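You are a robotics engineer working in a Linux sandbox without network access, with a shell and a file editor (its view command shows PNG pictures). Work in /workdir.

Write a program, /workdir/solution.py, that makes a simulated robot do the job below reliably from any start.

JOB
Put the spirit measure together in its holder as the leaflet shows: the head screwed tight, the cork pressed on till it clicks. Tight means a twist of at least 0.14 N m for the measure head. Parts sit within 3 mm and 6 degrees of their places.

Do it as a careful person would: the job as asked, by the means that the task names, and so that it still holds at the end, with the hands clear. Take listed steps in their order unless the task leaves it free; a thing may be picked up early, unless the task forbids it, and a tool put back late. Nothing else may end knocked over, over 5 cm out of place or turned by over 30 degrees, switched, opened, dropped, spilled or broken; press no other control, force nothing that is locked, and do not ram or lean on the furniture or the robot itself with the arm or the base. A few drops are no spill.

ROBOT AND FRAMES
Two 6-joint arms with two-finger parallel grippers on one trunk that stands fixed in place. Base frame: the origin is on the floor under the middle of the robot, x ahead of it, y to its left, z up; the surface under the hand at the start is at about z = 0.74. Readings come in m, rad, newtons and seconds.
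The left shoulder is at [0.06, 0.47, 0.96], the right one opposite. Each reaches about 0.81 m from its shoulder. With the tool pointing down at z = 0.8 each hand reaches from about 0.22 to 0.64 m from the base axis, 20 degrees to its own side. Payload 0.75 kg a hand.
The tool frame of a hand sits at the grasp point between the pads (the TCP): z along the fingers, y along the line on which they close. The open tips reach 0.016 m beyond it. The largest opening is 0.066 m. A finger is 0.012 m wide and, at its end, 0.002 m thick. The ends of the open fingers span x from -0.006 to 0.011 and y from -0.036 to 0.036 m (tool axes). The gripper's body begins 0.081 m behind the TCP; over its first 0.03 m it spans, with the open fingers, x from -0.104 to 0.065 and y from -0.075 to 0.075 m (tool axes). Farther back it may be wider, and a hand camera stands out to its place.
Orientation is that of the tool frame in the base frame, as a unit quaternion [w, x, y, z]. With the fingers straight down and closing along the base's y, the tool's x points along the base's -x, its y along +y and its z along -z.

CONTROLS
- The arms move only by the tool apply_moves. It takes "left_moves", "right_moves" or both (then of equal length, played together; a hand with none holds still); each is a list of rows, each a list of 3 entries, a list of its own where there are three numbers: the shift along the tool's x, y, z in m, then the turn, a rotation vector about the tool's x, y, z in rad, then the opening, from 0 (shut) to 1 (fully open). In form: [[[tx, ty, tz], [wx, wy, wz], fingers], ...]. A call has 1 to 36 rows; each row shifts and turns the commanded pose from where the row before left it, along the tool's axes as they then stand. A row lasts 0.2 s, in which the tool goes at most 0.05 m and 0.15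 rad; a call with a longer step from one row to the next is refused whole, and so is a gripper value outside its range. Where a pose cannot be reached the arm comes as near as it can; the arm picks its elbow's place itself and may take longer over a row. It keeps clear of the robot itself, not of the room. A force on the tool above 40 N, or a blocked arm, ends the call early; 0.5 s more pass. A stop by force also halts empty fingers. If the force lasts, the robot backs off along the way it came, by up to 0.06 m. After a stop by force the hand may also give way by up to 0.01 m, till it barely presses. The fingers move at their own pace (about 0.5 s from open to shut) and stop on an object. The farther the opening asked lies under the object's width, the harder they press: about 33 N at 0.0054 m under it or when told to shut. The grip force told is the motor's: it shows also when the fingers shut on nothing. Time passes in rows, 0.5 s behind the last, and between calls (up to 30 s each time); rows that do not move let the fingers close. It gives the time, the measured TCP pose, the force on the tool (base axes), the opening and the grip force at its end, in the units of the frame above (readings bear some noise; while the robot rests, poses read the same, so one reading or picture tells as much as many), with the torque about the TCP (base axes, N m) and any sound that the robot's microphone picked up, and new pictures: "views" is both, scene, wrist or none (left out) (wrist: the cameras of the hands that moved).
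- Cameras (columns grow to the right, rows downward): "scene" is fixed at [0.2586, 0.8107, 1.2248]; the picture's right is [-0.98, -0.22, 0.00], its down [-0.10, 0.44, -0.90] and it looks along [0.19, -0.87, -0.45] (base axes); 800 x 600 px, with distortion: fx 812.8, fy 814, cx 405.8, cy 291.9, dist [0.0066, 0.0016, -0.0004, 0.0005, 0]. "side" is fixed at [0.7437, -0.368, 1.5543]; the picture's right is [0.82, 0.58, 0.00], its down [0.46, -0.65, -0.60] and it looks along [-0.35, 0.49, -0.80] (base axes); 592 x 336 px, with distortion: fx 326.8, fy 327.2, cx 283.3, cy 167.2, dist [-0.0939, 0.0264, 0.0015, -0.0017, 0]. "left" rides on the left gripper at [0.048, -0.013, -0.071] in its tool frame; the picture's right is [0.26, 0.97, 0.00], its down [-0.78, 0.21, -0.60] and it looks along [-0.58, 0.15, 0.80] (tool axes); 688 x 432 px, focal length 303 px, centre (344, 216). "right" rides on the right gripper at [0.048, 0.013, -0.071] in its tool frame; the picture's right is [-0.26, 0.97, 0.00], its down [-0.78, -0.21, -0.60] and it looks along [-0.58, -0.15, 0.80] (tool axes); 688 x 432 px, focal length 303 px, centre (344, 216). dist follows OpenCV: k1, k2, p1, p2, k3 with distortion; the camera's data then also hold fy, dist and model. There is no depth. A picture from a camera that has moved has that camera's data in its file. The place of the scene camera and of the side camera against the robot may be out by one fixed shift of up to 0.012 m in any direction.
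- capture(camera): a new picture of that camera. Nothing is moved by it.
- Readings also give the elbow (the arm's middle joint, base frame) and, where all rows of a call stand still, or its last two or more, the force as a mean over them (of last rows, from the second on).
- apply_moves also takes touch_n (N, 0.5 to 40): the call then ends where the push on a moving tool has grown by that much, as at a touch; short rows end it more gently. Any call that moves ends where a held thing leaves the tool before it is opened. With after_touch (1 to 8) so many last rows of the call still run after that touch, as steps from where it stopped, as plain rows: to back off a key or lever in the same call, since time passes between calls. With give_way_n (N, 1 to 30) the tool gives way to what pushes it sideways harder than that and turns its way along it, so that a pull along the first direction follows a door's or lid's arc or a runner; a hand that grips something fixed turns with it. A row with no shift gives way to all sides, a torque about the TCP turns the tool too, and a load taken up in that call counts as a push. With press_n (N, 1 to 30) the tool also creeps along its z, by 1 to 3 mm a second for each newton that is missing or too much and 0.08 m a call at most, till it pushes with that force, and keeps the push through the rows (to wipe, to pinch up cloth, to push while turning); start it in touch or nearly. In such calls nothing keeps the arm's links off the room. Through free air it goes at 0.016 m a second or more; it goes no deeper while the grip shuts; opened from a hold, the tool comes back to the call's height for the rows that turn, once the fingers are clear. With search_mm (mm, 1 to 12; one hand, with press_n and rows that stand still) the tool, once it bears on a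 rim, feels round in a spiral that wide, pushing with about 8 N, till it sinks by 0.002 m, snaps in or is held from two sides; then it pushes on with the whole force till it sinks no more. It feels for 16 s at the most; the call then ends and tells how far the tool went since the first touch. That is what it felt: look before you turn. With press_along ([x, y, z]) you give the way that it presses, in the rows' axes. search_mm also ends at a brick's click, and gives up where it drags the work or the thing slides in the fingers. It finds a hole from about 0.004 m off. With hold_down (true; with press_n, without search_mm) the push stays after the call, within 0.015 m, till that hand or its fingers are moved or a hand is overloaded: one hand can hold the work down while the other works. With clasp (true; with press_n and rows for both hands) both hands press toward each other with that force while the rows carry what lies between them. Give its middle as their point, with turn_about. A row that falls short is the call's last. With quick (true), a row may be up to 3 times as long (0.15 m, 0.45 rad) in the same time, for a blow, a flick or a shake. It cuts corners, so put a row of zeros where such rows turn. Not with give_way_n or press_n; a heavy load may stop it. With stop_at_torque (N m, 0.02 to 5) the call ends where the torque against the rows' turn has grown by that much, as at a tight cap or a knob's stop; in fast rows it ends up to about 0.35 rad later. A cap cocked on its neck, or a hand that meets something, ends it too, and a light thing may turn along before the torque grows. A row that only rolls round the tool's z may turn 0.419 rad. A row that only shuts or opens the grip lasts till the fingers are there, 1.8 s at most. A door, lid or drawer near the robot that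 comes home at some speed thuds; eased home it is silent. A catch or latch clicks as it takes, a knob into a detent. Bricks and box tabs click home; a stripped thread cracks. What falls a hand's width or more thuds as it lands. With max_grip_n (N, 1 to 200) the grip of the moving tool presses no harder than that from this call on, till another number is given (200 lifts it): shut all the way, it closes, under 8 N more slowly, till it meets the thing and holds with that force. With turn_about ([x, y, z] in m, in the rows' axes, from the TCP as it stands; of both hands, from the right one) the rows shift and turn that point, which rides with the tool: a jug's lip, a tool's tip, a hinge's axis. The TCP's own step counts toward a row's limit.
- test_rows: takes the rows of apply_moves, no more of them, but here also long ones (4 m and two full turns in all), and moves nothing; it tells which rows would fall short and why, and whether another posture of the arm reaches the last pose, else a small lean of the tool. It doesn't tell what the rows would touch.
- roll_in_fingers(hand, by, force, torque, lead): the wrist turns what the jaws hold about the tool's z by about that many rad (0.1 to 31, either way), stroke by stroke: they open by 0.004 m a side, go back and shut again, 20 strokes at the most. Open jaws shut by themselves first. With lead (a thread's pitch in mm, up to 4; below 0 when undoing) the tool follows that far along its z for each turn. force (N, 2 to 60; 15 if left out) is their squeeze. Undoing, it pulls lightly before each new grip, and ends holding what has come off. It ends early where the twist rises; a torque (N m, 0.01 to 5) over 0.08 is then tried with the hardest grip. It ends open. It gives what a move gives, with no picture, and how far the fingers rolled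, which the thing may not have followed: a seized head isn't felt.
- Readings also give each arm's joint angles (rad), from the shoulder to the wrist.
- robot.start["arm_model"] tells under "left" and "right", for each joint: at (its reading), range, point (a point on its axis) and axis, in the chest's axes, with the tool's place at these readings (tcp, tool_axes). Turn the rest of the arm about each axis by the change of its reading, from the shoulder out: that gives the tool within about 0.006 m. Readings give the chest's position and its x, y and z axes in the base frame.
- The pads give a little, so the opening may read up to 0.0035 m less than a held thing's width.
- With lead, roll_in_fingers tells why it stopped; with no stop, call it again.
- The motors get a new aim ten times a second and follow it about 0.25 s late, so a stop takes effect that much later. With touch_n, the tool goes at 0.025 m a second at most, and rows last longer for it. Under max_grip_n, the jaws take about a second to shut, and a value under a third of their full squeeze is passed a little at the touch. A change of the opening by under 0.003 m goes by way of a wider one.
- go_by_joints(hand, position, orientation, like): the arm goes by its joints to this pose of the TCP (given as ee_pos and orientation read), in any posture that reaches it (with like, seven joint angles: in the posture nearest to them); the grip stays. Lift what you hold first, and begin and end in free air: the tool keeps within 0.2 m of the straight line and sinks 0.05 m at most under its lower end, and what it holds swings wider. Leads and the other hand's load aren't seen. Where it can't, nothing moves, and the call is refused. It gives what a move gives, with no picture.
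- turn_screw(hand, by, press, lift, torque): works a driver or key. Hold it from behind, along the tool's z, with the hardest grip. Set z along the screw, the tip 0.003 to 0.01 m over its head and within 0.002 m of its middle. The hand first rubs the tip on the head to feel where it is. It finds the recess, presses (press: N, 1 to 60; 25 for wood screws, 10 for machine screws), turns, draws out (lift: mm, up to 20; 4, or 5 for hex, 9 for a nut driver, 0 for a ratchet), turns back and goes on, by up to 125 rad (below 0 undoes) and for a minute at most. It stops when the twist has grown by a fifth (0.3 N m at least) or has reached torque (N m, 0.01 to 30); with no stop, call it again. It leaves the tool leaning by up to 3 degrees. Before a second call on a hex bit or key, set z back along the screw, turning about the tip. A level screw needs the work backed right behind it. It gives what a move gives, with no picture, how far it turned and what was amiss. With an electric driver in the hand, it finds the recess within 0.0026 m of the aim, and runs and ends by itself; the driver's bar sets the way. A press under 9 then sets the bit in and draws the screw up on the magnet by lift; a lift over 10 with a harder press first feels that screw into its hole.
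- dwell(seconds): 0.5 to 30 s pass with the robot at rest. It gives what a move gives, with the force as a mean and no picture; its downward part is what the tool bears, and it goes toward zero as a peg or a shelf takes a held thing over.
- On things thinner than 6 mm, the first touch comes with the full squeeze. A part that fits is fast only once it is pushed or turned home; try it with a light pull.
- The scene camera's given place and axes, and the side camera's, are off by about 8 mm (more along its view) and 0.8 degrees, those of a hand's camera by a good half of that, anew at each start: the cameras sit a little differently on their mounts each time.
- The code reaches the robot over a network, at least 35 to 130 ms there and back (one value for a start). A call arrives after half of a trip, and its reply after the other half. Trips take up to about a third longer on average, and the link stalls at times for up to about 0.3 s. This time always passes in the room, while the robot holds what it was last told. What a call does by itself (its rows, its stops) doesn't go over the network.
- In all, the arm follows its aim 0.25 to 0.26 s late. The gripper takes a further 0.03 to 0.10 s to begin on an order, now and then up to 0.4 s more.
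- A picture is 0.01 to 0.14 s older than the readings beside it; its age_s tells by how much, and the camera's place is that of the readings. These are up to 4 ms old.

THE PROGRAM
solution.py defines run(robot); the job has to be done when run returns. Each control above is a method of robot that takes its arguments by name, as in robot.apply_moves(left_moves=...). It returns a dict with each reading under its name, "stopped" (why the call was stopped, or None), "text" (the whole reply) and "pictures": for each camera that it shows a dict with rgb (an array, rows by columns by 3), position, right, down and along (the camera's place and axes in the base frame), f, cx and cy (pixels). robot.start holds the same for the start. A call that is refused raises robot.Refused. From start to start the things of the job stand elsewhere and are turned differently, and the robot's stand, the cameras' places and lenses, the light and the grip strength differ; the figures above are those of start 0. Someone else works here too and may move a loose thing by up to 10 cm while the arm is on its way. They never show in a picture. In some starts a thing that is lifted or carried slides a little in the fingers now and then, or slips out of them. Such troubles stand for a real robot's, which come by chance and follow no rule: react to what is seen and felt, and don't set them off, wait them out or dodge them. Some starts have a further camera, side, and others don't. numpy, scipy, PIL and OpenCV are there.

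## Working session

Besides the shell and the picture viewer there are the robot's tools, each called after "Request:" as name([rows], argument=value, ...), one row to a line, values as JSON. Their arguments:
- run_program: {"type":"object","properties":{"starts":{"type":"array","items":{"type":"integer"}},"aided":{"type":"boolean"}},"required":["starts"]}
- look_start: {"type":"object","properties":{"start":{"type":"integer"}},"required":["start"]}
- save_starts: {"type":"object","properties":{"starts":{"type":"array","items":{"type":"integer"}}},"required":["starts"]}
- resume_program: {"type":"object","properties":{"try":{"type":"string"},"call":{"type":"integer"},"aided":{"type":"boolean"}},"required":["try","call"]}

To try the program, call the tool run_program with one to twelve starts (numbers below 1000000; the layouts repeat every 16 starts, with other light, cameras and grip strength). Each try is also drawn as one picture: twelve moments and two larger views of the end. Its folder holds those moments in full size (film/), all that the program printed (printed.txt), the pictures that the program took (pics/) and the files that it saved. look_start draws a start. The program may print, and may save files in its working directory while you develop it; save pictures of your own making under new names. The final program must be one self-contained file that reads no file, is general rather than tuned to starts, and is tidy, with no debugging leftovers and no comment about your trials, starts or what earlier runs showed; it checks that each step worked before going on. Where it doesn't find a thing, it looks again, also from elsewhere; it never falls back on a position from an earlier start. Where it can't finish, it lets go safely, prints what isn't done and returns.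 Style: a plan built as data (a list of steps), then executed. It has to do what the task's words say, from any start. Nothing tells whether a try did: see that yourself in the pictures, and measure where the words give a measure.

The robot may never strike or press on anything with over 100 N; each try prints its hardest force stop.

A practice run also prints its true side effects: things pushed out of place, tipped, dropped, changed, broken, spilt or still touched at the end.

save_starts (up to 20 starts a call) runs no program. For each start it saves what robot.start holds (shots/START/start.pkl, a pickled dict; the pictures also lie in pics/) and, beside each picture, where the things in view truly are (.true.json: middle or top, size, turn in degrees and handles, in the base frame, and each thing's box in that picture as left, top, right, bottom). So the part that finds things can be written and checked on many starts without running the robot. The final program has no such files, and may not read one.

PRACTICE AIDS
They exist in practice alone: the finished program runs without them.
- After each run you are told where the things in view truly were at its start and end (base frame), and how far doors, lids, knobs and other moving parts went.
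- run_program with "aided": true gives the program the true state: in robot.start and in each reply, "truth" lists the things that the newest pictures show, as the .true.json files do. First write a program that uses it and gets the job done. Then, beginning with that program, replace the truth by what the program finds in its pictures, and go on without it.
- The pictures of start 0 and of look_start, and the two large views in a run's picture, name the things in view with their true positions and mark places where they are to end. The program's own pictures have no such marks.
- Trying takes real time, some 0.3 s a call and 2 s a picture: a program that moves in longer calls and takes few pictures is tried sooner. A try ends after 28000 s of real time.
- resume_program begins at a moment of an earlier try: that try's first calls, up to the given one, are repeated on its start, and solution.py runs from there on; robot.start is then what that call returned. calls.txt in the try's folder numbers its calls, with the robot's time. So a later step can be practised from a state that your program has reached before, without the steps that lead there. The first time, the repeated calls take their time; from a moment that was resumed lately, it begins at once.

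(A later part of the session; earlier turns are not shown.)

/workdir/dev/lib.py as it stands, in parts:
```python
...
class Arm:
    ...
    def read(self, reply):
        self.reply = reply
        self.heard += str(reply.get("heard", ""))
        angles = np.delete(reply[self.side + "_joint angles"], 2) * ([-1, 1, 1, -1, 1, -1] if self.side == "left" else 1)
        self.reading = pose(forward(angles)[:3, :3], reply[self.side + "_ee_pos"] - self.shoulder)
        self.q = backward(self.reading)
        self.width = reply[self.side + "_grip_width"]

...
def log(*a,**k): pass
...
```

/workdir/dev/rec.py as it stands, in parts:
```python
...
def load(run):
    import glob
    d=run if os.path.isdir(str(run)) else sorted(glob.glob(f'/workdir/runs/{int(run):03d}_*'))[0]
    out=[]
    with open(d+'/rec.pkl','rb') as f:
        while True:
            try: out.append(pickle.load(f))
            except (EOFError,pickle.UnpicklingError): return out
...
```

View /workdir/pics/a.png

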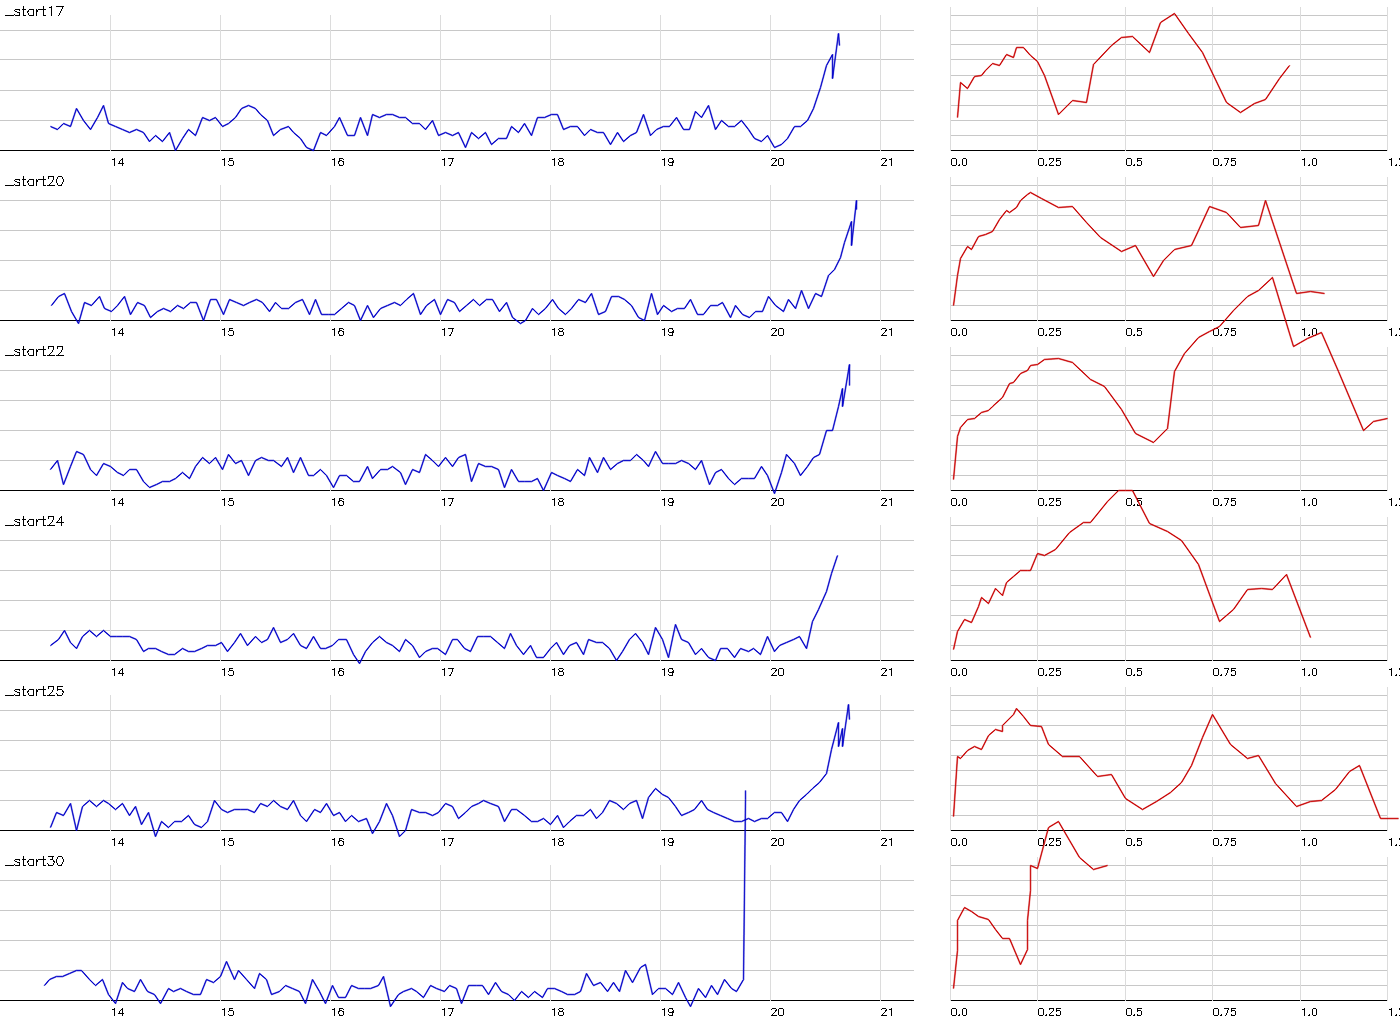

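```bash
cd /workdir; grep -B7 -A1 "^SCREWED" runs/024_start30/log.txt | cut -c1-175; sed -n '/PROBE/,$p' runs/024_start30/log.txt | cut -c1-175 | awk 'NR%2==0 || /TRUE/'; for s in 17 20 22 24 25 30; do grep -h "TRUE head" runs/024_start$s/log.txt | awk '{print $6}' | paste -sd' '; done
```

```text
  turn 0.059 19.70 m [-0.19, 0.1, 0.03] f [1.5 0.8 2.5] w 0.0495 miss [-1.5 -0.4 -1.2] lead [  6.  -1.  16. -12. -11.  34.] []
  turn 0.057 19.76 m [-0.19, 0.1, 0.07] f [-1.5 -1.1  1.7] w 0.0495 miss [-1.7 -0.4 -1.3] lead [  6.  -1.  16. -11. -11.  37.] []
  turn 0.019 19.78 m [0.02, 0.05, 0.67] f [-3.7 -5.1  2.6] w 0.0495 miss [-1.2 -1.2 -1.1] lead [ 2.  0. 15. -4. -9. 71.] []
  turn -0.002 19.78 m [-0.01, 0.1, 0.7] f [-3.6 -3.6  2.5] w 0.0495 miss [-1.3 -1.3 -1. ] lead [ 1.  2. 13. -2. -6. 71.] []
  watch 25 [-0.04  0.22  0.04] own [-0.05 -0.03  0.14]
  anchors 0/4 100/116 65/110 56/78 | head 0.63 103/136 126/229 moved [-0.   0.2 -4.8] axis [ 0. -0.] size [ 1.1 -0.3]
   TRUE head [0.48, -0.12, 0.855] -148.0 0 err [-2.9  3.  -1.3] body err [-2.9  2.9  0. ] 0
SCREWED True 19.78010632417565 [-0.   0.2 -4.8]
CHECK step 9 call 654 t 863.8 cpu 91
  turn 0.012 0.01 m [0.01, -0.03, 0.08] f [-0.2 -0.1 -0.7] w 0.05 miss [ 0.2 -0.7 -1.9] lead [ -1. -18. -14.  -3.   8.  14.] []
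   TRUE head [0.482, -0.12, 0.855] -148.0 1 err [-4.9  2.9 -0.5] body err [-3.9  2.9 -1. ] 1
  turn 0.008 0.02 m [-0.06, 0.27, 0.33] f [4.4 4.5 0.5] w 0.05 miss [ 0.7 -1.4 -2.3] lead [ -4. -18. -10.   1.   3.  21.] []
  turn 0.013 0.04 m [-0.12, 0.23, 0.62] f [4.9 3.9 0.4] w 0.05 miss [ 1.  -1.7 -2.4] lead [ -6. -20.  -4.   4.  -4.  42.] []
  turn 0.024 0.08 m [-0.18, 0.32, 0.56] f [5.8 4.3 0.3] w 0.05 miss [ 0.9 -2.2 -2.4] lead [ -6. -16.  -8.   2.   3.  40.] []
   TRUE head [0.481, -0.119, 0.855] -149.0 1 err [-3.9  1.9 -0.5] body err [-3.9  1.9 -1. ] 1
  turn 0.023 0.15 m [-0.15, 0.36, 0.41] f [ 4.6  5.9 -0.3] w 0.0495 miss [ 0.8 -2.3 -2.3] lead [ -5. -15.  -8.  -0.   2.  32.] []
  turn 0.030 0.20 m [0.04, 0.11, 0.24] f [-2.6 -1.8  0.1] w 0.049 miss [ 0.8 -1.5 -1.8] lead [ -4. -10. -16.   0.   9.  22.] []
  turn 0.004 0.22 m [0.12, 0.0, 0.53] f [-4.5 -3.3 -0.3] w 0.0488 miss [ 1.2 -1.2 -1.8] lead [ -5.  -7. -18.   2.   8.  38.] []
   TRUE head [0.481, -0.119, 0.855] -149.0 1 err [-3.9  1.9 -0.5] body err [-2.9  1.9  0. ] 1
  turn 0.005 0.23 m [-0.28, 0.31, 0.73] f [ 3.7  2.8 -0.1] w 0.0488 miss [ 1.2 -1.2 -1.9] lead [ -5.  -7. -16.   2.   5.  52.] []
  turn 0.021 0.25 m [-0.18, 0.27, 0.88] f [1.4 1.1 0. ] w 0.0488 miss [ 1.3 -1.5 -1.9] lead [ -4.  -9. -11.  -1.  -1.  70.] []
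  turn 0.031 0.31 m [-0.12, 0.34, 1.19] f [ 3.  3. -1.] w 0.0488 miss [ 1.4 -3.  -1.8] lead [ -7. -10.  -7.   1.  -1.  88.] []
   TRUE head [0.481, -0.119, 0.855] -149.0 1 err [-3.9  1.9 -0.5] body err [-2.9  1.9  0. ] 1
  turn 0.036 0.45 m [-0.01, 0.26, 0.9] f [ 3.5  4.2 -1.3] w 0.0495 miss [ 0.9 -5.  -2.1] lead [-9. -7. -8. -1.  8. 68.] []
40.0 40.0 40.0 40.0 -61.0 -61.0 -66.0 -69.0 -70.0 -77.0 -77.0
-59.0 -60.0 -60.0 -60.0 -163.0 -163.0 -167.0 -173.0 -175.0 -176.0 -176.0
-56.0 -56.0 -56.0 -56.0 -157.0 -157.0 -162.0 -168.0 -171.0 -172.0 180.0 177.0
170.0 170.0 170.0 170.0 70.0 70.0 67.0 61.0 55.0 49.0 49.0
180.0 180.0 180.0 180.0 78.0 77.0 72.0 67.0 66.0 66.0 65.0 65.0
-95.0 -95.0 -95.0 -95.0 -148.0 -148.0 -149.0 -149.0 -149.0
```

```bash
cd /workdir; sed -n '/FIT seal/,$p' runs/024_start29/log.txt | grep -v Traceback | cut -c1-190 | head -24;  echo; sed -n '/FIT seal/,$p' runs/024_start31/log.txt | cut -c1-190 | head -22; for s in 17 20 22 24 25 30; do sed -n '/FIT seal/,/SEATED/p' runs/024_start$s/log.txt | grep -E "down|  in |TRUE|line_up" | tail -n 6 | head -n 5| cut -c1-120 | grep -E "down|  in |line_up"; done
```

```text
FIT seal right 0.5 tilt 0.73 t 312.4
  sight seal 0.78 [ 4.1 -1.2  0.1]
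  sight seal 0.78 [0.3 0.2 0.2]
  grip seal True 0.0415 2.2
  watch 25 [-0.22  0.11  0.09] own [-0.04 -0.09  0.02]
  anchors 12/16 33/44 98/171 83/122 | seal 0.57 121/172 14/27 moved [-1.  -1.5  1.4] axis [0.01 0.01] size [2.  1.4]
   TRUE seal [0.475, 0.071, 0.853] -25.0 1 err [-2.6 -0.6 -0.3] body err [-2.1 -0.7  0. ] 0
  line_up 3 [-0.001  0.007  0.   ] tilt 0.74
  anchors 1/3 40/51 99/178 73/120 | seal 0.54 119/172 12/28 moved [ 0.1 -0.4  0.1] axis [-0.01 -0.01] size [1.8 1.1]
   TRUE seal [0.476, 0.078, 0.855] -25.0 1 err [-1.8 -0.5 -0.6] body err [-2.1 -0.7  0. ] 0
  down 30 -1.9,-1.6,49,-0 0.6,1.1,54,5 -1.3,0.3,50,0 1.1,-1.1,46,1 2.0,0.4,43,5 0.2,1.0,37,8 -2.0,-1.3,31,5
  anchors 70/107 54/64 148/290 44/118 | seal 0.09 15/106 0/20 moved [-0.  -0.   0.5] axis [0.06 0.21] size [ 0.5 -0. ]
   TRUE seal [0.476, 0.08, 0.839] -29.0 25 err [ -2.7  -3.  -11.6] body err [-1.1 -2.7  0. ] 2
  in False [-2.  -1.3 30.5] axis [-0.03 -0.02] t 386.1
  anchors 15/18 52/65 106/189 88/133 | seal 0.62 107/174 31/40 moved [ 1.   3.1 11.2] axis [-0.12 -0.35] size [ 2.2 -0.3]
   TRUE seal [0.473, 0.079, 0.864] -28.0 22 err [-2.4 -2.  -0.6] body err [-3.1 -2.7  0. ] 0
BAD GRIP the seal sits badly in the hand
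  creep blocked 5.9
PUT DOWN seal [0.3644 0.0047 0.7552] [0.0019 0.004 ]
FIT seal left 1.22 tilt 0.23 t 408.7
  sight seal 0.82 [ 2.6 -5.  -0.8]
  sight seal 0.02 [ 0.4 -0.2  0. ]
LOST seal
find again seal [np.float64(0.7832981647752434)] [[0.     0.     1.    ]

FIT seal right 0.32 tilt 0.48 t 345.2
  sight seal 0.78 [ 1.2  0.6 -1.2]
  sight seal 0.79 [ 0.1  0.6 -0.7]
  grip seal True 0.04 3.7
  watch 25 [-0.1   0.21  0.02] own [-0.07 -0.04  0.06]
  anchors 19/26 0/0 74/143 96/133 | seal 0.62 126/171 22/35 moved [2.5 1.6 4.4] axis [-0.01 -0.01] size [1.7 0.3]
   TRUE seal [0.532, -0.022, 0.87] -93.0 1 err [-1.3 -0.6 -1. ] body err [-2.1 -1.4  0. ] 0
  line_up 1 [ 0.003  0.001 -0.   ] tilt 0.47
  anchors 79/102 0/0 113/192 89/120 | seal 0.61 115/171 24/35 moved [0.5 0.5 0.3] axis [0.01 0.01] size [ 1.5 -0.3]
   TRUE seal [0.528, -0.021, 0.855] -93.0 1 err [-1.4 -0.5 -0.4] body err [-2.1 -1.4  0. ] 0
  down 27 -0.0,-1.2,52,0 1.4,0.0,51,2 -0.0,0.7,47,-0 -0.6,0.7,44,3 0.5,1.0,41,6 0.3,0.6,37,5 -0.2,0.5,35,8 -0.5,0.1,34,7
  anchors 149/207 0/0 136/279 73/115 | seal 0.62 88/133 22/29 moved [2.3 1.2 5.8] axis [-0.24 -0.17] size [1.6 0.5]
   TRUE seal [0.528, -0.021, 0.836] -92.0 18 err [-0.  -0.5  0.2] body err [-1.1 -0.4  0. ] 1
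  in False [ 1.7  1.4 40.2] axis [-0.23 -0.17] t 403.2
  anchors 117/150 0/0 125/223 91/126 | seal 0.56 111/179 24/38 moved [-0.9 -0.  -0.1] axis [-0.22 -0.14] size [1.4 0.5]
   TRUE seal [0.527, -0.022, 0.854] -93.0 15 err [-1.1 -1.   0.1] body err [-2.1 -1.4  0. ] 0
BAD GRIP the seal sits badly in the hand
  creep blocked 5.6
PUT DOWN seal [0.3655 0.0046 0.7536] [-0.134  -0.1001]
FIT seal right 1.42 tilt 0.48 t 429.4
  sight seal 0.83 [-1.3 -0.1 -0.8]
  sight seal 0.83 [-0.1  0.2 -0.2]
  line_up 1 [ 0.002 -0.002 -0.   ] tilt 0.7
  down 16 0.5,-0.7,52,0 0.5,-0.9,51,0 -0.5,-0.3,47,-2 -0.4,-0.1,44,-2 0.0,-0.1,38,-2 0.1,0.3,31,-3 0.1,0.3,31,-3
  in True [ 0.4  0.4 31.2] axis [0.01 0.01] t 320.8
  line_up 1 [0.002 0.005 0.   ] tilt 0.1
  down 20 -0.1,0.7,50,-0 -0.3,-0.9,46,-1 -0.3,-0.9,46,0 0.4,0.4,46,2 0.5,1.0,43,5 0.2,0.9,38,7 0.5,0.9,32,6 0.2,0.7,29,5
  in True [ 0.1  0.9 29.5] axis [-0.05 -0.08] t 333.7
  line_up 0 [-0.007  0.02  -0.   ] tilt 0.35
  down 20 -0.1,-0.1,52,0 -0.1,-0.2,51,1 0.6,0.2,50,0 0.2,0.0,47,1 -0.2,-0.0,45,2 0.6,0.8,39,3 -0.3,-0.0,32,2 -0.1,0.2,30
  in True [-0.1  0.1 30.1] axis [-0.02 -0.  ] t 330.0
  line_up 2 [ 0.007 -0.005  0.   ] tilt 0.7
  down 21 0.4,-0.3,53,-0 1.1,-0.6,52,-0 -0.0,0.3,50,1 -0.5,0.4,48,4 -1.1,0.1,38,2 -0.8,0.5,30,2 -0.8,0.5,30,2
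  in True [-0.7  0.6 29.7] axis [-0.02 -0.03] t 324.2
  line_up 0 [-0.013  0.016  0.   ] tilt 0.59
  down 21 0.8,0.3,51,0 -0.1,0.3,48,-1 -0.5,0.5,47,2 -0.5,0.3,45,2 -0.1,0.4,39,5 -0.8,-0.3,29,3 -0.8,-0.3,29,3
  in True [-0.4 -0.1 29.1] axis [-0.03 -0.03] t 373.7
  line_up 0 [0.009 0.012 0.   ] tilt 0.09
  down 18 0.0,0.2,54,0 -0.0,0.4,51,0 -0.4,-0.2,49,-0 0.2,0.0,46,0 0.3,0.3,42,1 -0.3,-0.1,35,1 0.2,-0.2,31,1
  in True [ 0.2 -0.1 30.5] axis [-0.02  0.01] t 430.4
```

```bash
cd /workdir; grep -E "^(FIT|SEATED|LOST|find|  in |  sight spring)" runs/024_start30/log.txt | cut -c1-150; grep -E "TRUE" runs/024_start30/log.txt | awk '{k=$2; a[k]=$0} END{for(k in a) print a[k]}'; grep -E "regrip" runs/024_start30/log.txt | cut -c1-110; grep -E "^  turn 1" runs/024_start30/log.txt | cut -c1-130; ls runs/024_start30/film runs/024_start30/pics | tail -n 22 | paste -sd' '
```

```text
  sight spring 0.36 [-1.4 -0.4 -0.1]
  sight spring 0.02 [ -8.  -10.8   0. ]
LOST spring
find again spring [np.float64(0.38627176620728665), np.float64(0.24218577970244373)] [[ 0.      0.      1.    ]
FIT body right 0.26 tilt 0.6 t 169.7
  in False [-0.6 -0.3 11.8] axis [-0.   -0.02] t 219.2
  in False [-0.4  0.5 11.9] axis [-0.03 -0.03] t 247.5
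  in True [-1.3  0.7  1.3] axis [ 0. -0.] t 273.3
SEATED (array([ 0.1,  1.5, -0. ]), 0.02)
FIT spring right 0.39 tilt 0.35 t 279.4
  sight spring 0.52 [ 0.6 -1.4 -0. ]
  sight spring 0.49 [-0.1 -0.5 -0.1]
  in True [-1.2 -0.1 41. ] axis [-0.04 -0.04] t 324.7
SEATED None
FIT plunger right 0.07 tilt 0.23 t 330.7
  in True [ 0.   0.2 15.1] axis [ 0.01 -0.01] t 377.3
SEATED (array([0. , 0.1, 2.4]), 0.01)
FIT seal right 0.22 tilt 0.1 t 382.4
  in True [ 0.2 -0.1 30.5] axis [-0.02  0.01] t 430.4
SEATED (array([-0.2,  0.4, -0.2]), 0.01)
FIT chamber left 0.8 tilt 0.85 t 436.9
  in True [0.5 0.6 0.5] axis [0.   0.01] t 497.8
SEATED (array([-0.3,  0.9,  0.1]), 0.01)
FIT head left 1.68 tilt 0.85 t 502.9
  in True [0.2 0.4 5. ] axis [-0.02  0.  ] t 561.8
SEATED (array([-0.2, -0.2, -0.3]), 0.0)
FIT cork right 0.8 tilt 0.48 t 863.8
  in True [0.5 0.9 4.3] axis [-0.01  0.  ] t 914.8
SEATED (array([ 0.1, -0. , -0.4]), 0.01)
   TRUE body [0.48, -0.119, 0.795] -90.0 0 err [-2.4  2.6 -0. ] body err [-0.  0. -0.] 0
   TRUE cork [0.48, -0.12, 0.866] 141.0 0 err [-2.9  2.9  0.6] body err [-2.9  2.9  0. ] 0
   TRUE plunger [0.48, -0.121, 0.825] 160.0 0 err [-3.   3.8  3.4] body err [-2.9  3.9  0. ] 0
   TRUE chamber [0.48, -0.12, 0.817] 63.0 0 err [-3.   3.8 -0.4] body err [-2.9  2.9  0. ] 0
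   TRUE seal [0.48, -0.12, 0.796] -71.0 0 err [-3.1  3.3  0.3] body err [-2.9  3.9  0. ] 0
   TRUE spring [0.479, -0.121, 0.805] -31.0 0 err [-4.   2.3 31.7] body err [-2.9  3.9  0. ] 0
   TRUE head [0.481, -0.119, 0.855] -149.0 1 err [-3.9  1.9 -0.5] body err [-2.9  1.9  0. ] 1
  regrip 7 offset [ 0.2 -0.7  3.5] miss [-0.1 -0.9 -1.5] w 0.0498 m 0.02
  regrip 1 offset [-1.   0.1  2.6] miss [0.4 0.1 0.4] w 0.0485 m -0.02
  regrip 1 offset [-1.7 -1.1  0.6] miss [0.5 0.1 0.2] w 0.0498 m -0.02
  regrip 0 offset [-1.7 -1.1  0.6] miss [ 0.1 -0.  -0.7] w 0.05 m 0.01
  regrip 1 offset [-1.5 -0.8 -0.3] miss [ 0.9  0.2 -0.9] w 0.0495 m -0.02
  regrip 0 offset [-1.5 -0.8 -0.3] miss [0.5 0.5 0.4] w 0.0488 m -0.01
  regrip 0 offset [-1.5 -0.8 -0.3] miss [0.7 0.1 1.1] w 0.05 m 0.01
  regrip 1 offset [-1.9 -0.7 -1.9] miss [-0.  -0.2 -0.7] w 0.05 m -0.05
  regrip 0 offset [-1.9 -0.7 -1.9] miss [0.3 0.3 1.3] w 0.0495 m 0.04
  regrip 2 offset [-0.1 -0.8 -1.1] miss [ 0.8 -0.1 -0.3] w 0.0495 m -0.04
  regrip 3 offset [-2.7 -1.2 -6. ] miss [0.5 0.  0.9] w 0.05 m 0.02
  regrip 2 offset [-0.8 -0.4 -2. ] miss [ 0.5  0.1 -2.2] w 0.0495 m -0.04
  regrip 3 offset [ 3.3  1.8 10.5] miss [ 0.1 -0.5 -1.7] w 0.05 m 0.0
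  turn 1.718 1.72 m [-0.34, 0.04, 0.09] f [-8.1 -7.8  2. ] w 0.0498 miss [-4.2  2.9 -2.6] lead [ 8. 20. -7.  2. 10. 17.] []
  turn 1.711 3.43 m [-0.12, -0.01, 0.04] f [-6.1 -8.3  1.7] w 0.0485 miss [-1.2  1.1 -0.6] lead [ 6. 16. -4. -4.  4. 22.] []
  turn 1.719 5.15 m [-0.13, 0.11, 0.05] f [-4.6 -4.6  1. ] w 0.0495 miss [-1.7  1.5 -0.7] lead [ 6. 15.  4. -4. -0. 13.] []
  turn 1.713 6.86 m [-0.17, 0.05, 0.08] f [-7.5 -7.8  3.1] w 0.05 miss [-2.5  2.7 -1.8] lead [ 7. 18.  0. -0.  3. 19.] []
  turn 1.715 8.58 m [-0.12, -0.01, 0.05] f [-7.1 -7.4  2.7] w 0.0495 miss [-2.2  2.7 -1.7] lead [ 7. 20. -3. -0.  3. 17.] []
  turn 1.709 10.29 m [-0.36, 0.29, 0.05] f [-2.9 -2.   3.7] w 0.0488 miss [-1.3  1.  -0.4] lead [ 4. 15.  1. -1.  3. 16.] []
  turn 1.716 12.00 m [-0.02, 0.02, 0.07] f [-7.5 -7.1 -0.1] w 0.05 miss [-0.9  1.2  0. ] lead [ 5. 13.  3. -4. -1. 15.] []
  turn 1.396 13.40 m [-0.09, -0.13, 0.05] f [-5.  -6.2  1.5] w 0.05 miss [-2.5  2.  -1.6] lead [ 6. 18. -2.  2.  7. 13.] []
722_right.json 722_right.png 723_left.json 723_left.png 752_right.json 752_right.png 753_left.json 753_left.png 758_left.json 758_left.png 759_right.json 759_right.png 764_right.json 764_right.png 778_right.json 778_right.png 785_right.json 785_right.png 792_right.json 792_right.png 799_right.json 799_right.png
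```

View /workdir/runs/024_start30/film.png

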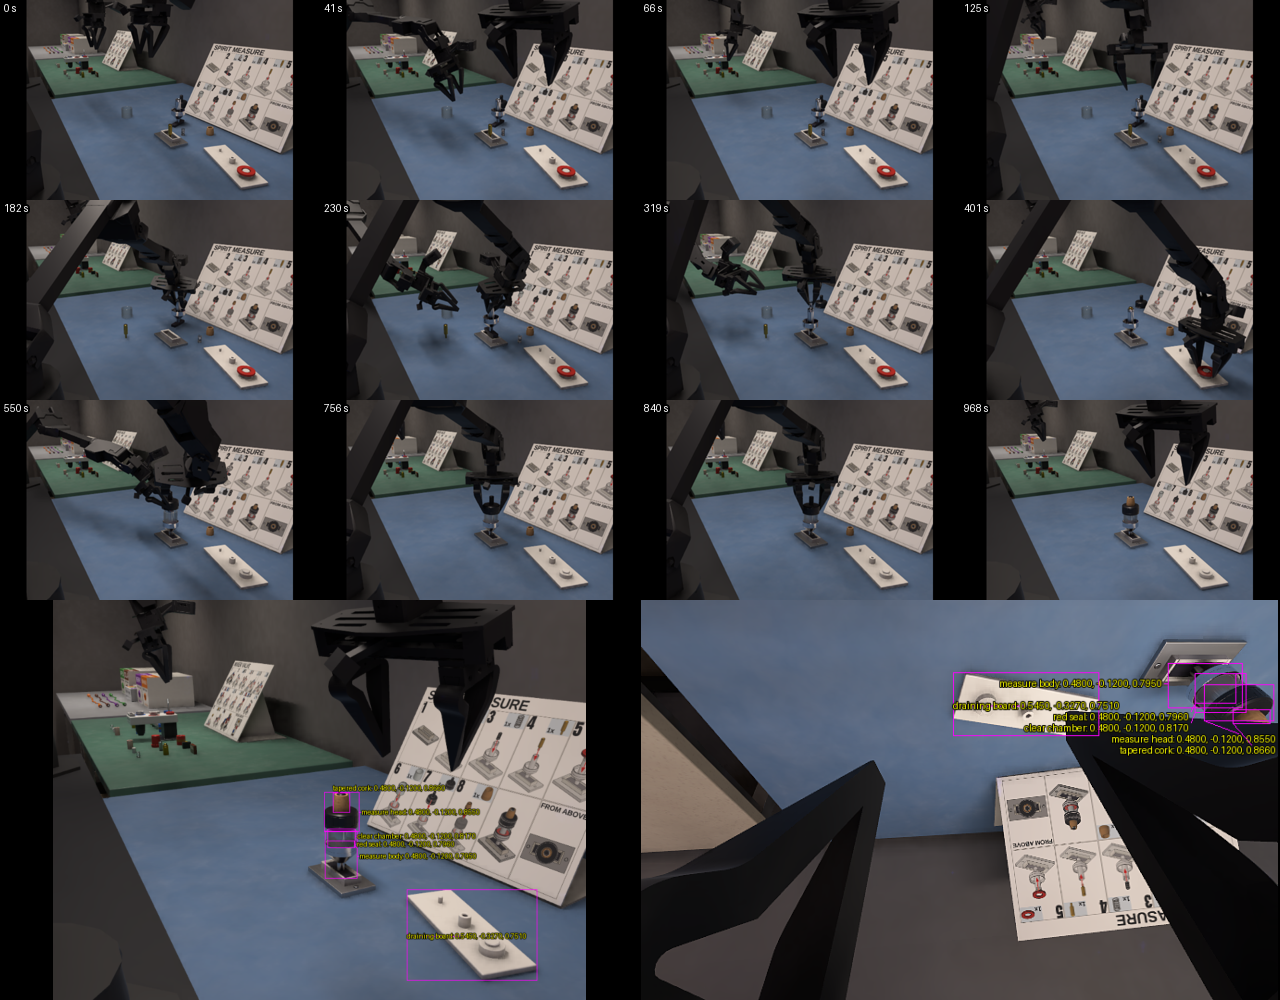

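```bash
cd /workdir/dev; cat > r4.py <<'E'
import rec,sys,re,numpy as np
for d in sys.argv[1:]:
    L=rec.load('../runs/'+d); txt=open('../runs/'+d+'/log.txt').read(); C=[int(c) for c in re.findall(r'CHECK step (?:8|9|10) call (\d+)',txt)]+[len(L)]
    print(d)
    for name in ('spring','plunger','seal','chamber','head'):
        out=[]
        for c in C:
            last=None
            for n,kw,r in L[:c+1]:
                if isinstance(r,dict) and r.get('truth'):
                    T=r['truth']; T=T['things'] if isinstance(T,dict) else T
                    for t in T:
                        if t['name'].endswith(name): last=t
            out.append('%s %5.0f %s'%(last['centre'],last['yaw'],last['tilt']))
        print('  %-8s'%name,' | '.join(out))
print(last)
E
python r4.py 024_start30 024_start17 024_start20 024_start24 024_start25 024_start22
```

```text
024_start30
  spring   [0.48, -0.12, 0.805]   -32 0 | [0.481, -0.12, 0.805]   -36 0 | [0.482, -0.12, 0.805]   -36 0 | [0.481, -0.12, 0.805]   -36 0
  plunger  [0.48, -0.12, 0.825]   160 0 | [0.481, -0.119, 0.825]   144 0 | [0.481, -0.12, 0.825]   145 0 | [0.481, -0.119, 0.825]   145 0
  seal     [0.48, -0.12, 0.796]   -71 0 | [0.48, -0.12, 0.796]   -73 0 | [0.481, -0.12, 0.796]   -72 0 | [0.48, -0.12, 0.796]   -72 0
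  chamber  [0.48, -0.12, 0.817]    63 0 | [0.48, -0.12, 0.817]    60 0 | [0.48, -0.12, 0.817]    60 0 | [0.48, -0.12, 0.817]    60 0
  head     [0.48, -0.121, 0.859]   -95 0 | [0.48, -0.12, 0.855]  -148 0 | [0.48, -0.12, 0.855]  -148 0 | [0.48, -0.12, 0.855]  -148 0
024_start17
  spring   [0.53, 0.03, 0.805]   153 0 | [0.53, 0.03, 0.805]   151 0 | [0.53, 0.03, 0.805]   152 0 | [0.53, 0.03, 0.805]   151 0
  plunger  [0.53, 0.03, 0.825]    53 0 | [0.53, 0.03, 0.825]    51 0 | [0.53, 0.03, 0.825]    52 0 | [0.53, 0.029, 0.825]    50 0
  seal     [0.53, 0.03, 0.796]   178 0 | [0.53, 0.03, 0.796]   178 0 | [0.53, 0.029, 0.796]   178 0 | [0.53, 0.03, 0.796]   178 0
  chamber  [0.531, 0.03, 0.817]  -112 0 | [0.531, 0.03, 0.817]  -114 0 | [0.531, 0.03, 0.817]  -113 0 | [0.53, 0.031, 0.817]  -113 0
  head     [0.53, 0.03, 0.859]    40 0 | [0.53, 0.03, 0.854]   -61 0 | [0.53, 0.029, 0.854]   -60 0 | [0.53, 0.03, 0.854]   -76 0
024_start20
  spring   [0.481, -0.07, 0.805]   165 0 | [0.479, -0.07, 0.805]   166 0 | [0.479, -0.07, 0.805]   167 0 | [0.48, -0.071, 0.805]   167 0
  plunger  [0.481, -0.07, 0.825]     1 0 | [0.479, -0.07, 0.825]     2 0 | [0.479, -0.071, 0.825]     3 0 | [0.48, -0.071, 0.825]     4 0
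  seal     [0.481, -0.071, 0.796]   -61 0 | [0.481, -0.071, 0.796]   -63 0 | [0.48, -0.071, 0.796]   -62 0 | [0.481, -0.071, 0.796]   -62 0
  chamber  [0.481, -0.071, 0.817]    41 0 | [0.481, -0.07, 0.817]    37 0 | [0.48, -0.07, 0.817]    38 0 | [0.48, -0.07, 0.817]    38 0
  head     [0.48, -0.071, 0.859]   -60 0 | [0.48, -0.07, 0.854]  -163 0 | [0.48, -0.071, 0.854]  -162 0 | [0.48, -0.071, 0.854]  -175 0
024_start24
  spring   [0.479, 0.08, 0.805]   -35 0 | [0.48, 0.081, 0.805]   -34 0 | [0.48, 0.08, 0.805]   -33 0 | [0.481, 0.08, 0.805]   -40 0
  plunger  [0.479, 0.081, 0.825]    19 0 | [0.48, 0.081, 0.825]    19 0 | [0.48, 0.08, 0.825]    20 0 | [0.481, 0.079, 0.825]     7 0
  seal     [0.481, 0.081, 0.796]   -92 0 | [0.48, 0.08, 0.796]   -94 0 | [0.48, 0.079, 0.796]   -93 0 | [0.48, 0.079, 0.796]   -94 0
  chamber  [0.48, 0.081, 0.817]    99 0 | [0.48, 0.08, 0.817]    96 0 | [0.48, 0.079, 0.817]    97 0 | [0.48, 0.079, 0.817]    97 0
  head     [0.48, 0.081, 0.859]   170 0 | [0.48, 0.08, 0.854]    70 0 | [0.48, 0.08, 0.854]    71 0 | [0.48, 0.08, 0.854]    49 0
024_start25
  spring   [0.48, 0.031, 0.805]  -157 0 | [0.481, 0.031, 0.805]  -157 0 | [0.48, 0.031, 0.805]  -156 0 | [0.481, 0.029, 0.805]  -159 0
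  plunger  [0.481, 0.031, 0.825]    89 0 | [0.48, 0.031, 0.825]    91 0 | [0.48, 0.03, 0.825]    92 0 | [0.481, 0.029, 0.825]    90 0
  seal     [0.479, 0.03, 0.796]   -94 0 | [0.48, 0.03, 0.796]   -94 0 | [0.48, 0.029, 0.796]   -94 0 | [0.48, 0.029, 0.796]   -94 0
  chamber  [0.48, 0.032, 0.817]    54 0 | [0.481, 0.03, 0.817]    53 0 | [0.481, 0.03, 0.817]    54 0 | [0.481, 0.03, 0.817]    53 0
  head     [0.48, 0.031, 0.859]   180 0 | [0.48, 0.03, 0.854]    78 0 | [0.48, 0.03, 0.854]    78 0 | [0.48, 0.03, 0.854]    66 0
024_start22
  spring   [0.481, -0.02, 0.805]    -5 0 | [0.481, -0.02, 0.805]    -2 0 | [0.48, -0.02, 0.805]    -1 0 | [0.474, -0.02, 0.806]     0 7
  plunger  [0.481, -0.02, 0.825]   -20 0 | [0.481, -0.02, 0.825]   -17 0 | [0.48, -0.021, 0.825]   -16 0 | [0.471, -0.02, 0.825]   -16 7
  seal     [0.481, -0.021, 0.796]  -149 0 | [0.481, -0.02, 0.796]  -151 0 | [0.48, -0.02, 0.796]  -150 0 | [0.476, -0.02, 0.797]  -150 7
  chamber  [0.48, -0.021, 0.817]    89 0 | [0.48, -0.019, 0.817]    87 0 | [0.48, -0.02, 0.817]    88 0 | [0.473, -0.02, 0.818]    88 7
  head     [0.481, -0.021, 0.859]   -56 0 | [0.48, -0.02, 0.854]  -157 0 | [0.48, -0.021, 0.854]  -156 0 | [0.468, -0.02, 0.855]   178 7
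{'name': 'measure head', 'centre': [0.468, -0.02, 0.855], 'size': [0.051, 0.051, 0.051], 'yaw': 178.0, 'tilt': 7, 'foot_top_z': [0.826, 0.883]}
```

```bash
cd /workdir/dev; cat > r5.py <<'E'
import rec,sys,re,numpy as np,collections
for d in sys.argv[1:]:
    L=rec.load('../runs/'+d); txt=open('../runs/'+d+'/log.txt').read(); C=[int(c) for c in re.findall(r'CHECK step (?:8|9|10) call (\d+)',txt)]
    out=[]
    for name in ('body','spring','plunger','seal','chamber','head'):
        S=collections.Counter()
        for n,kw,r in L[C[1]-3:C[2]]:
            if isinstance(r,dict) and r.get('truth'):
                T=r['truth']; T=T['things'] if isinstance(T,dict) else T
                for t in T:
                    if t['name'].endswith(name): S[tuple(int(round(v*1000))-700 for v in (t['foot_top_z'][0],t['centre'][2],t['foot_top_z'][1]))]+=1
        out.append(name[:3]+' '+' '.join('%s'%(k,) for k,v in S.most_common(1)))
    print(d,' | '.join(out))
E
python r5.py 024_start30 024_start17 024_start20 024_start24 024_start25 024_start22; grep -E "^  turn" ../runs/024_start30/log.txt | sed -n '95,122p' | cut -c1-140
```

```text
024_start30 bod (48, 95, 142) | spr (94, 105, 116) | plu (102, 125, 148) | sea (94, 96, 99) | cha (99, 117, 135) | hea (129, 155, 180)
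024_start17 bod (48, 95, 142) | spr (94, 105, 116) | plu (102, 125, 148) | sea (94, 96, 99) | cha (99, 117, 135) | hea (129, 154, 180)
024_start20 bod (48, 95, 142) | spr (94, 105, 116) | plu (102, 125, 148) | sea (94, 96, 99) | cha (99, 117, 135) | hea (129, 154, 180)
024_start24 bod (48, 95, 142) | spr (94, 105, 116) | plu (102, 125, 148) | sea (94, 96, 99) | cha (99, 117, 135) | hea (129, 154, 180)
024_start25 bod (48, 95, 142) | spr (94, 105, 116) | plu (102, 125, 148) | sea (94, 96, 99) | cha (99, 117, 135) | hea (129, 154, 180)
024_start22 bod (48, 95, 142) | spr (94, 105, 116) | plu (102, 125, 148) | sea (94, 96, 99) | cha (99, 117, 135) | hea (129, 154, 180)
  turn 0.062 18.58 m [-0.37, 0.1, 0.06] f [1.6 0.  6. ] w 0.05 miss [-2.1  0.8  0.8] lead [ 7. 13. 11. -6. -2. 33.] []
  turn 0.054 18.63 m [-0.32, 0.1, 0.03] f [ 1.1 -0.4  6.7] w 0.05 miss [-2.3  1.1  0.7] lead [ 7. 16.  6. -4.  4. 38.] []
  turn 0.059 18.69 m [-0.26, -0.23, 0.1] f [-5.5 -6.9  3.2] w 0.05 miss [-1.8  1.3  0.8] lead [ 7. 19.  1. -3.  7. 37.] []
  turn 0.062 18.75 m [-0.25, 0.03, 0.06] f [-3.7 -4.1  5.6] w 0.05 miss [-2.1  1.4  0.9] lead [ 6. 20. -0. -1.  9. 34.] []
  turn 0.063 18.82 m [-0.24, 0.07, 0.11] f [-4.9 -5.9  3.7] w 0.05 miss [-2.2  1.6  0.4] lead [ 7. 20.  2. -2.  5. 33.] []
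  turn 0.051 18.87 m [-0.34, -0.21, 0.12] f [-6.2 -7.7  3.1] w 0.05 miss [-2.1  1.8  0.3] lead [ 7. 19.  5. -3.  1. 43.] []
  turn 0.062 18.93 m [-0.15, 0.32, 0.02] f [6.7 4.7 3.6] w 0.0495 miss [ 0.2 -0.6 -1. ] lead [  1. -18.  14.  -5.  -8.  21.] []
  turn 0.063 18.99 m [-0.19, 0.4, 0.04] f [5.5 3.5 4.4] w 0.0495 miss [-0.2 -0.9 -0.9] lead [  2. -17.  16.  -8.  -9.  20.] []
  turn 0.058 19.05 m [0.01, 0.2, 0.04] f [2.7 2.5 1.4] w 0.0495 miss [-0.  -0.9 -0.9] lead [  2. -13.  13.  -7.  -6.  22.] []
  turn 0.054 19.11 m [-0.1, 0.25, 0.02] f [3.1 2.9 0.1] w 0.0495 miss [-0.1 -1.  -1. ] lead [  2. -15.  21.  -8. -16.  27.] []
  turn 0.060 19.17 m [-0.16, 0.42, 0.06] f [4.2 3.5 6.4] w 0.0495 miss [ 0.1 -1.  -0.8] lead [ 2. -7.  9. -9. -3. 28.] []
  turn 0.064 19.23 m [-0.1, 0.34, 0.01] f [3.4 2.5 3.7] w 0.0495 miss [-0.2 -1.  -0.9] lead [ 3. -7. 13. -9. -8. 24.] []
  turn 0.053 19.28 m [-0.09, 0.4, -0.02] f [3.2 2.8 4.1] w 0.0495 miss [-0.5 -1.  -1. ] lead [  3.  -6.  13. -10.  -7.  31.] []
  turn 0.067 19.35 m [0.11, 0.25, 0.04] f [1.8 2.4 5.9] w 0.0495 miss [-0.6 -1.1 -0.9] lead [  3.  -6.  13. -10.  -7.  25.] []
  turn 0.056 19.41 m [0.16, -0.13, 0.01] f [-4.3 -4.2  0.2] w 0.0495 miss [-0.7 -0.9 -1.1] lead [  4.  -6.  16. -11. -11.  30.] []
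  turn 0.061 19.47 m [0.08, 0.24, 0.05] f [2.9 1.8 5.2] w 0.0495 miss [-1.2 -1.  -0.9] lead [  5.  -5.  15. -13.  -8.  30.] []
  turn 0.055 19.52 m [-0.03, 0.01, 0.02] f [-0.2  0.5  0.5] w 0.0495 miss [-1.3 -0.8 -1.1] lead [  6.  -5.  17. -14. -11.  37.] []
  turn 0.063 19.59 m [-0.1, 0.07, 0.07] f [1.6 0.9 2.5] w 0.0495 miss [-1.4 -0.8 -1. ] lead [  5.  -4.  16. -10.  -9.  31.] []
  turn 0.059 19.65 m [-0.13, 0.11, 0.04] f [1.5 0.4 2. ] w 0.0495 miss [-1.4 -0.6 -1.2] lead [  6.  -2.  16. -12. -10.  33.] []
  turn 0.059 19.70 m [-0.19, 0.1, 0.03] f [1.5 0.8 2.5] w 0.0495 miss [-1.5 -0.4 -1.2] lead [  6.  -1.  16. -12. -11.  34.] []
  turn 0.057 19.76 m [-0.19, 0.1, 0.07] f [-1.5 -1.1  1.7] w 0.0495 miss [-1.7 -0.4 -1.3] lead [  6.  -1.  16. -11. -11.  37.] []
  turn 0.019 19.78 m [0.02, 0.05, 0.67] f [-3.7 -5.1  2.6] w 0.0495 miss [-1.2 -1.2 -1.1] lead [ 2.  0. 15. -4. -9. 71.] []
  turn -0.002 19.78 m [-0.01, 0.1, 0.7] f [-3.6 -3.6  2.5] w 0.0495 miss [-1.3 -1.3 -1. ] lead [ 1.  2. 13. -2. -6. 71.] []
  turn 0.012 0.01 m [0.01, -0.03, 0.08] f [-0.2 -0.1 -0.7] w 0.05 miss [ 0.2 -0.7 -1.9] lead [ -1. -18. -14.  -3.   8.  14.] []
  turn 0.008 0.02 m [-0.06, 0.27, 0.33] f [4.4 4.5 0.5] w 0.05 miss [ 0.7 -1.4 -2.3] lead [ -4. -18. -10.   1.   3.  21.] []
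  turn 0.003 0.02 m [-0.01, 0.06, 0.53] f [1.2 1.6 0.4] w 0.05 miss [ 0.8 -1.4 -2.3] lead [ -5. -19.  -7.   1.  -0.  37.] []
  turn 0.013 0.04 m [-0.12, 0.23, 0.62] f [4.9 3.9 0.4] w 0.05 miss [ 1.  -1.7 -2.4] lead [ -6. -20.  -4.   4.  -4.  42.] []
  turn 0.019 0.06 m [-0.21, 0.37, 0.59] f [6.6 5.2 0.2] w 0.05 miss [ 1.  -2.  -2.4] lead [ -6. -15. -12.   3.   6.  44.] []
```

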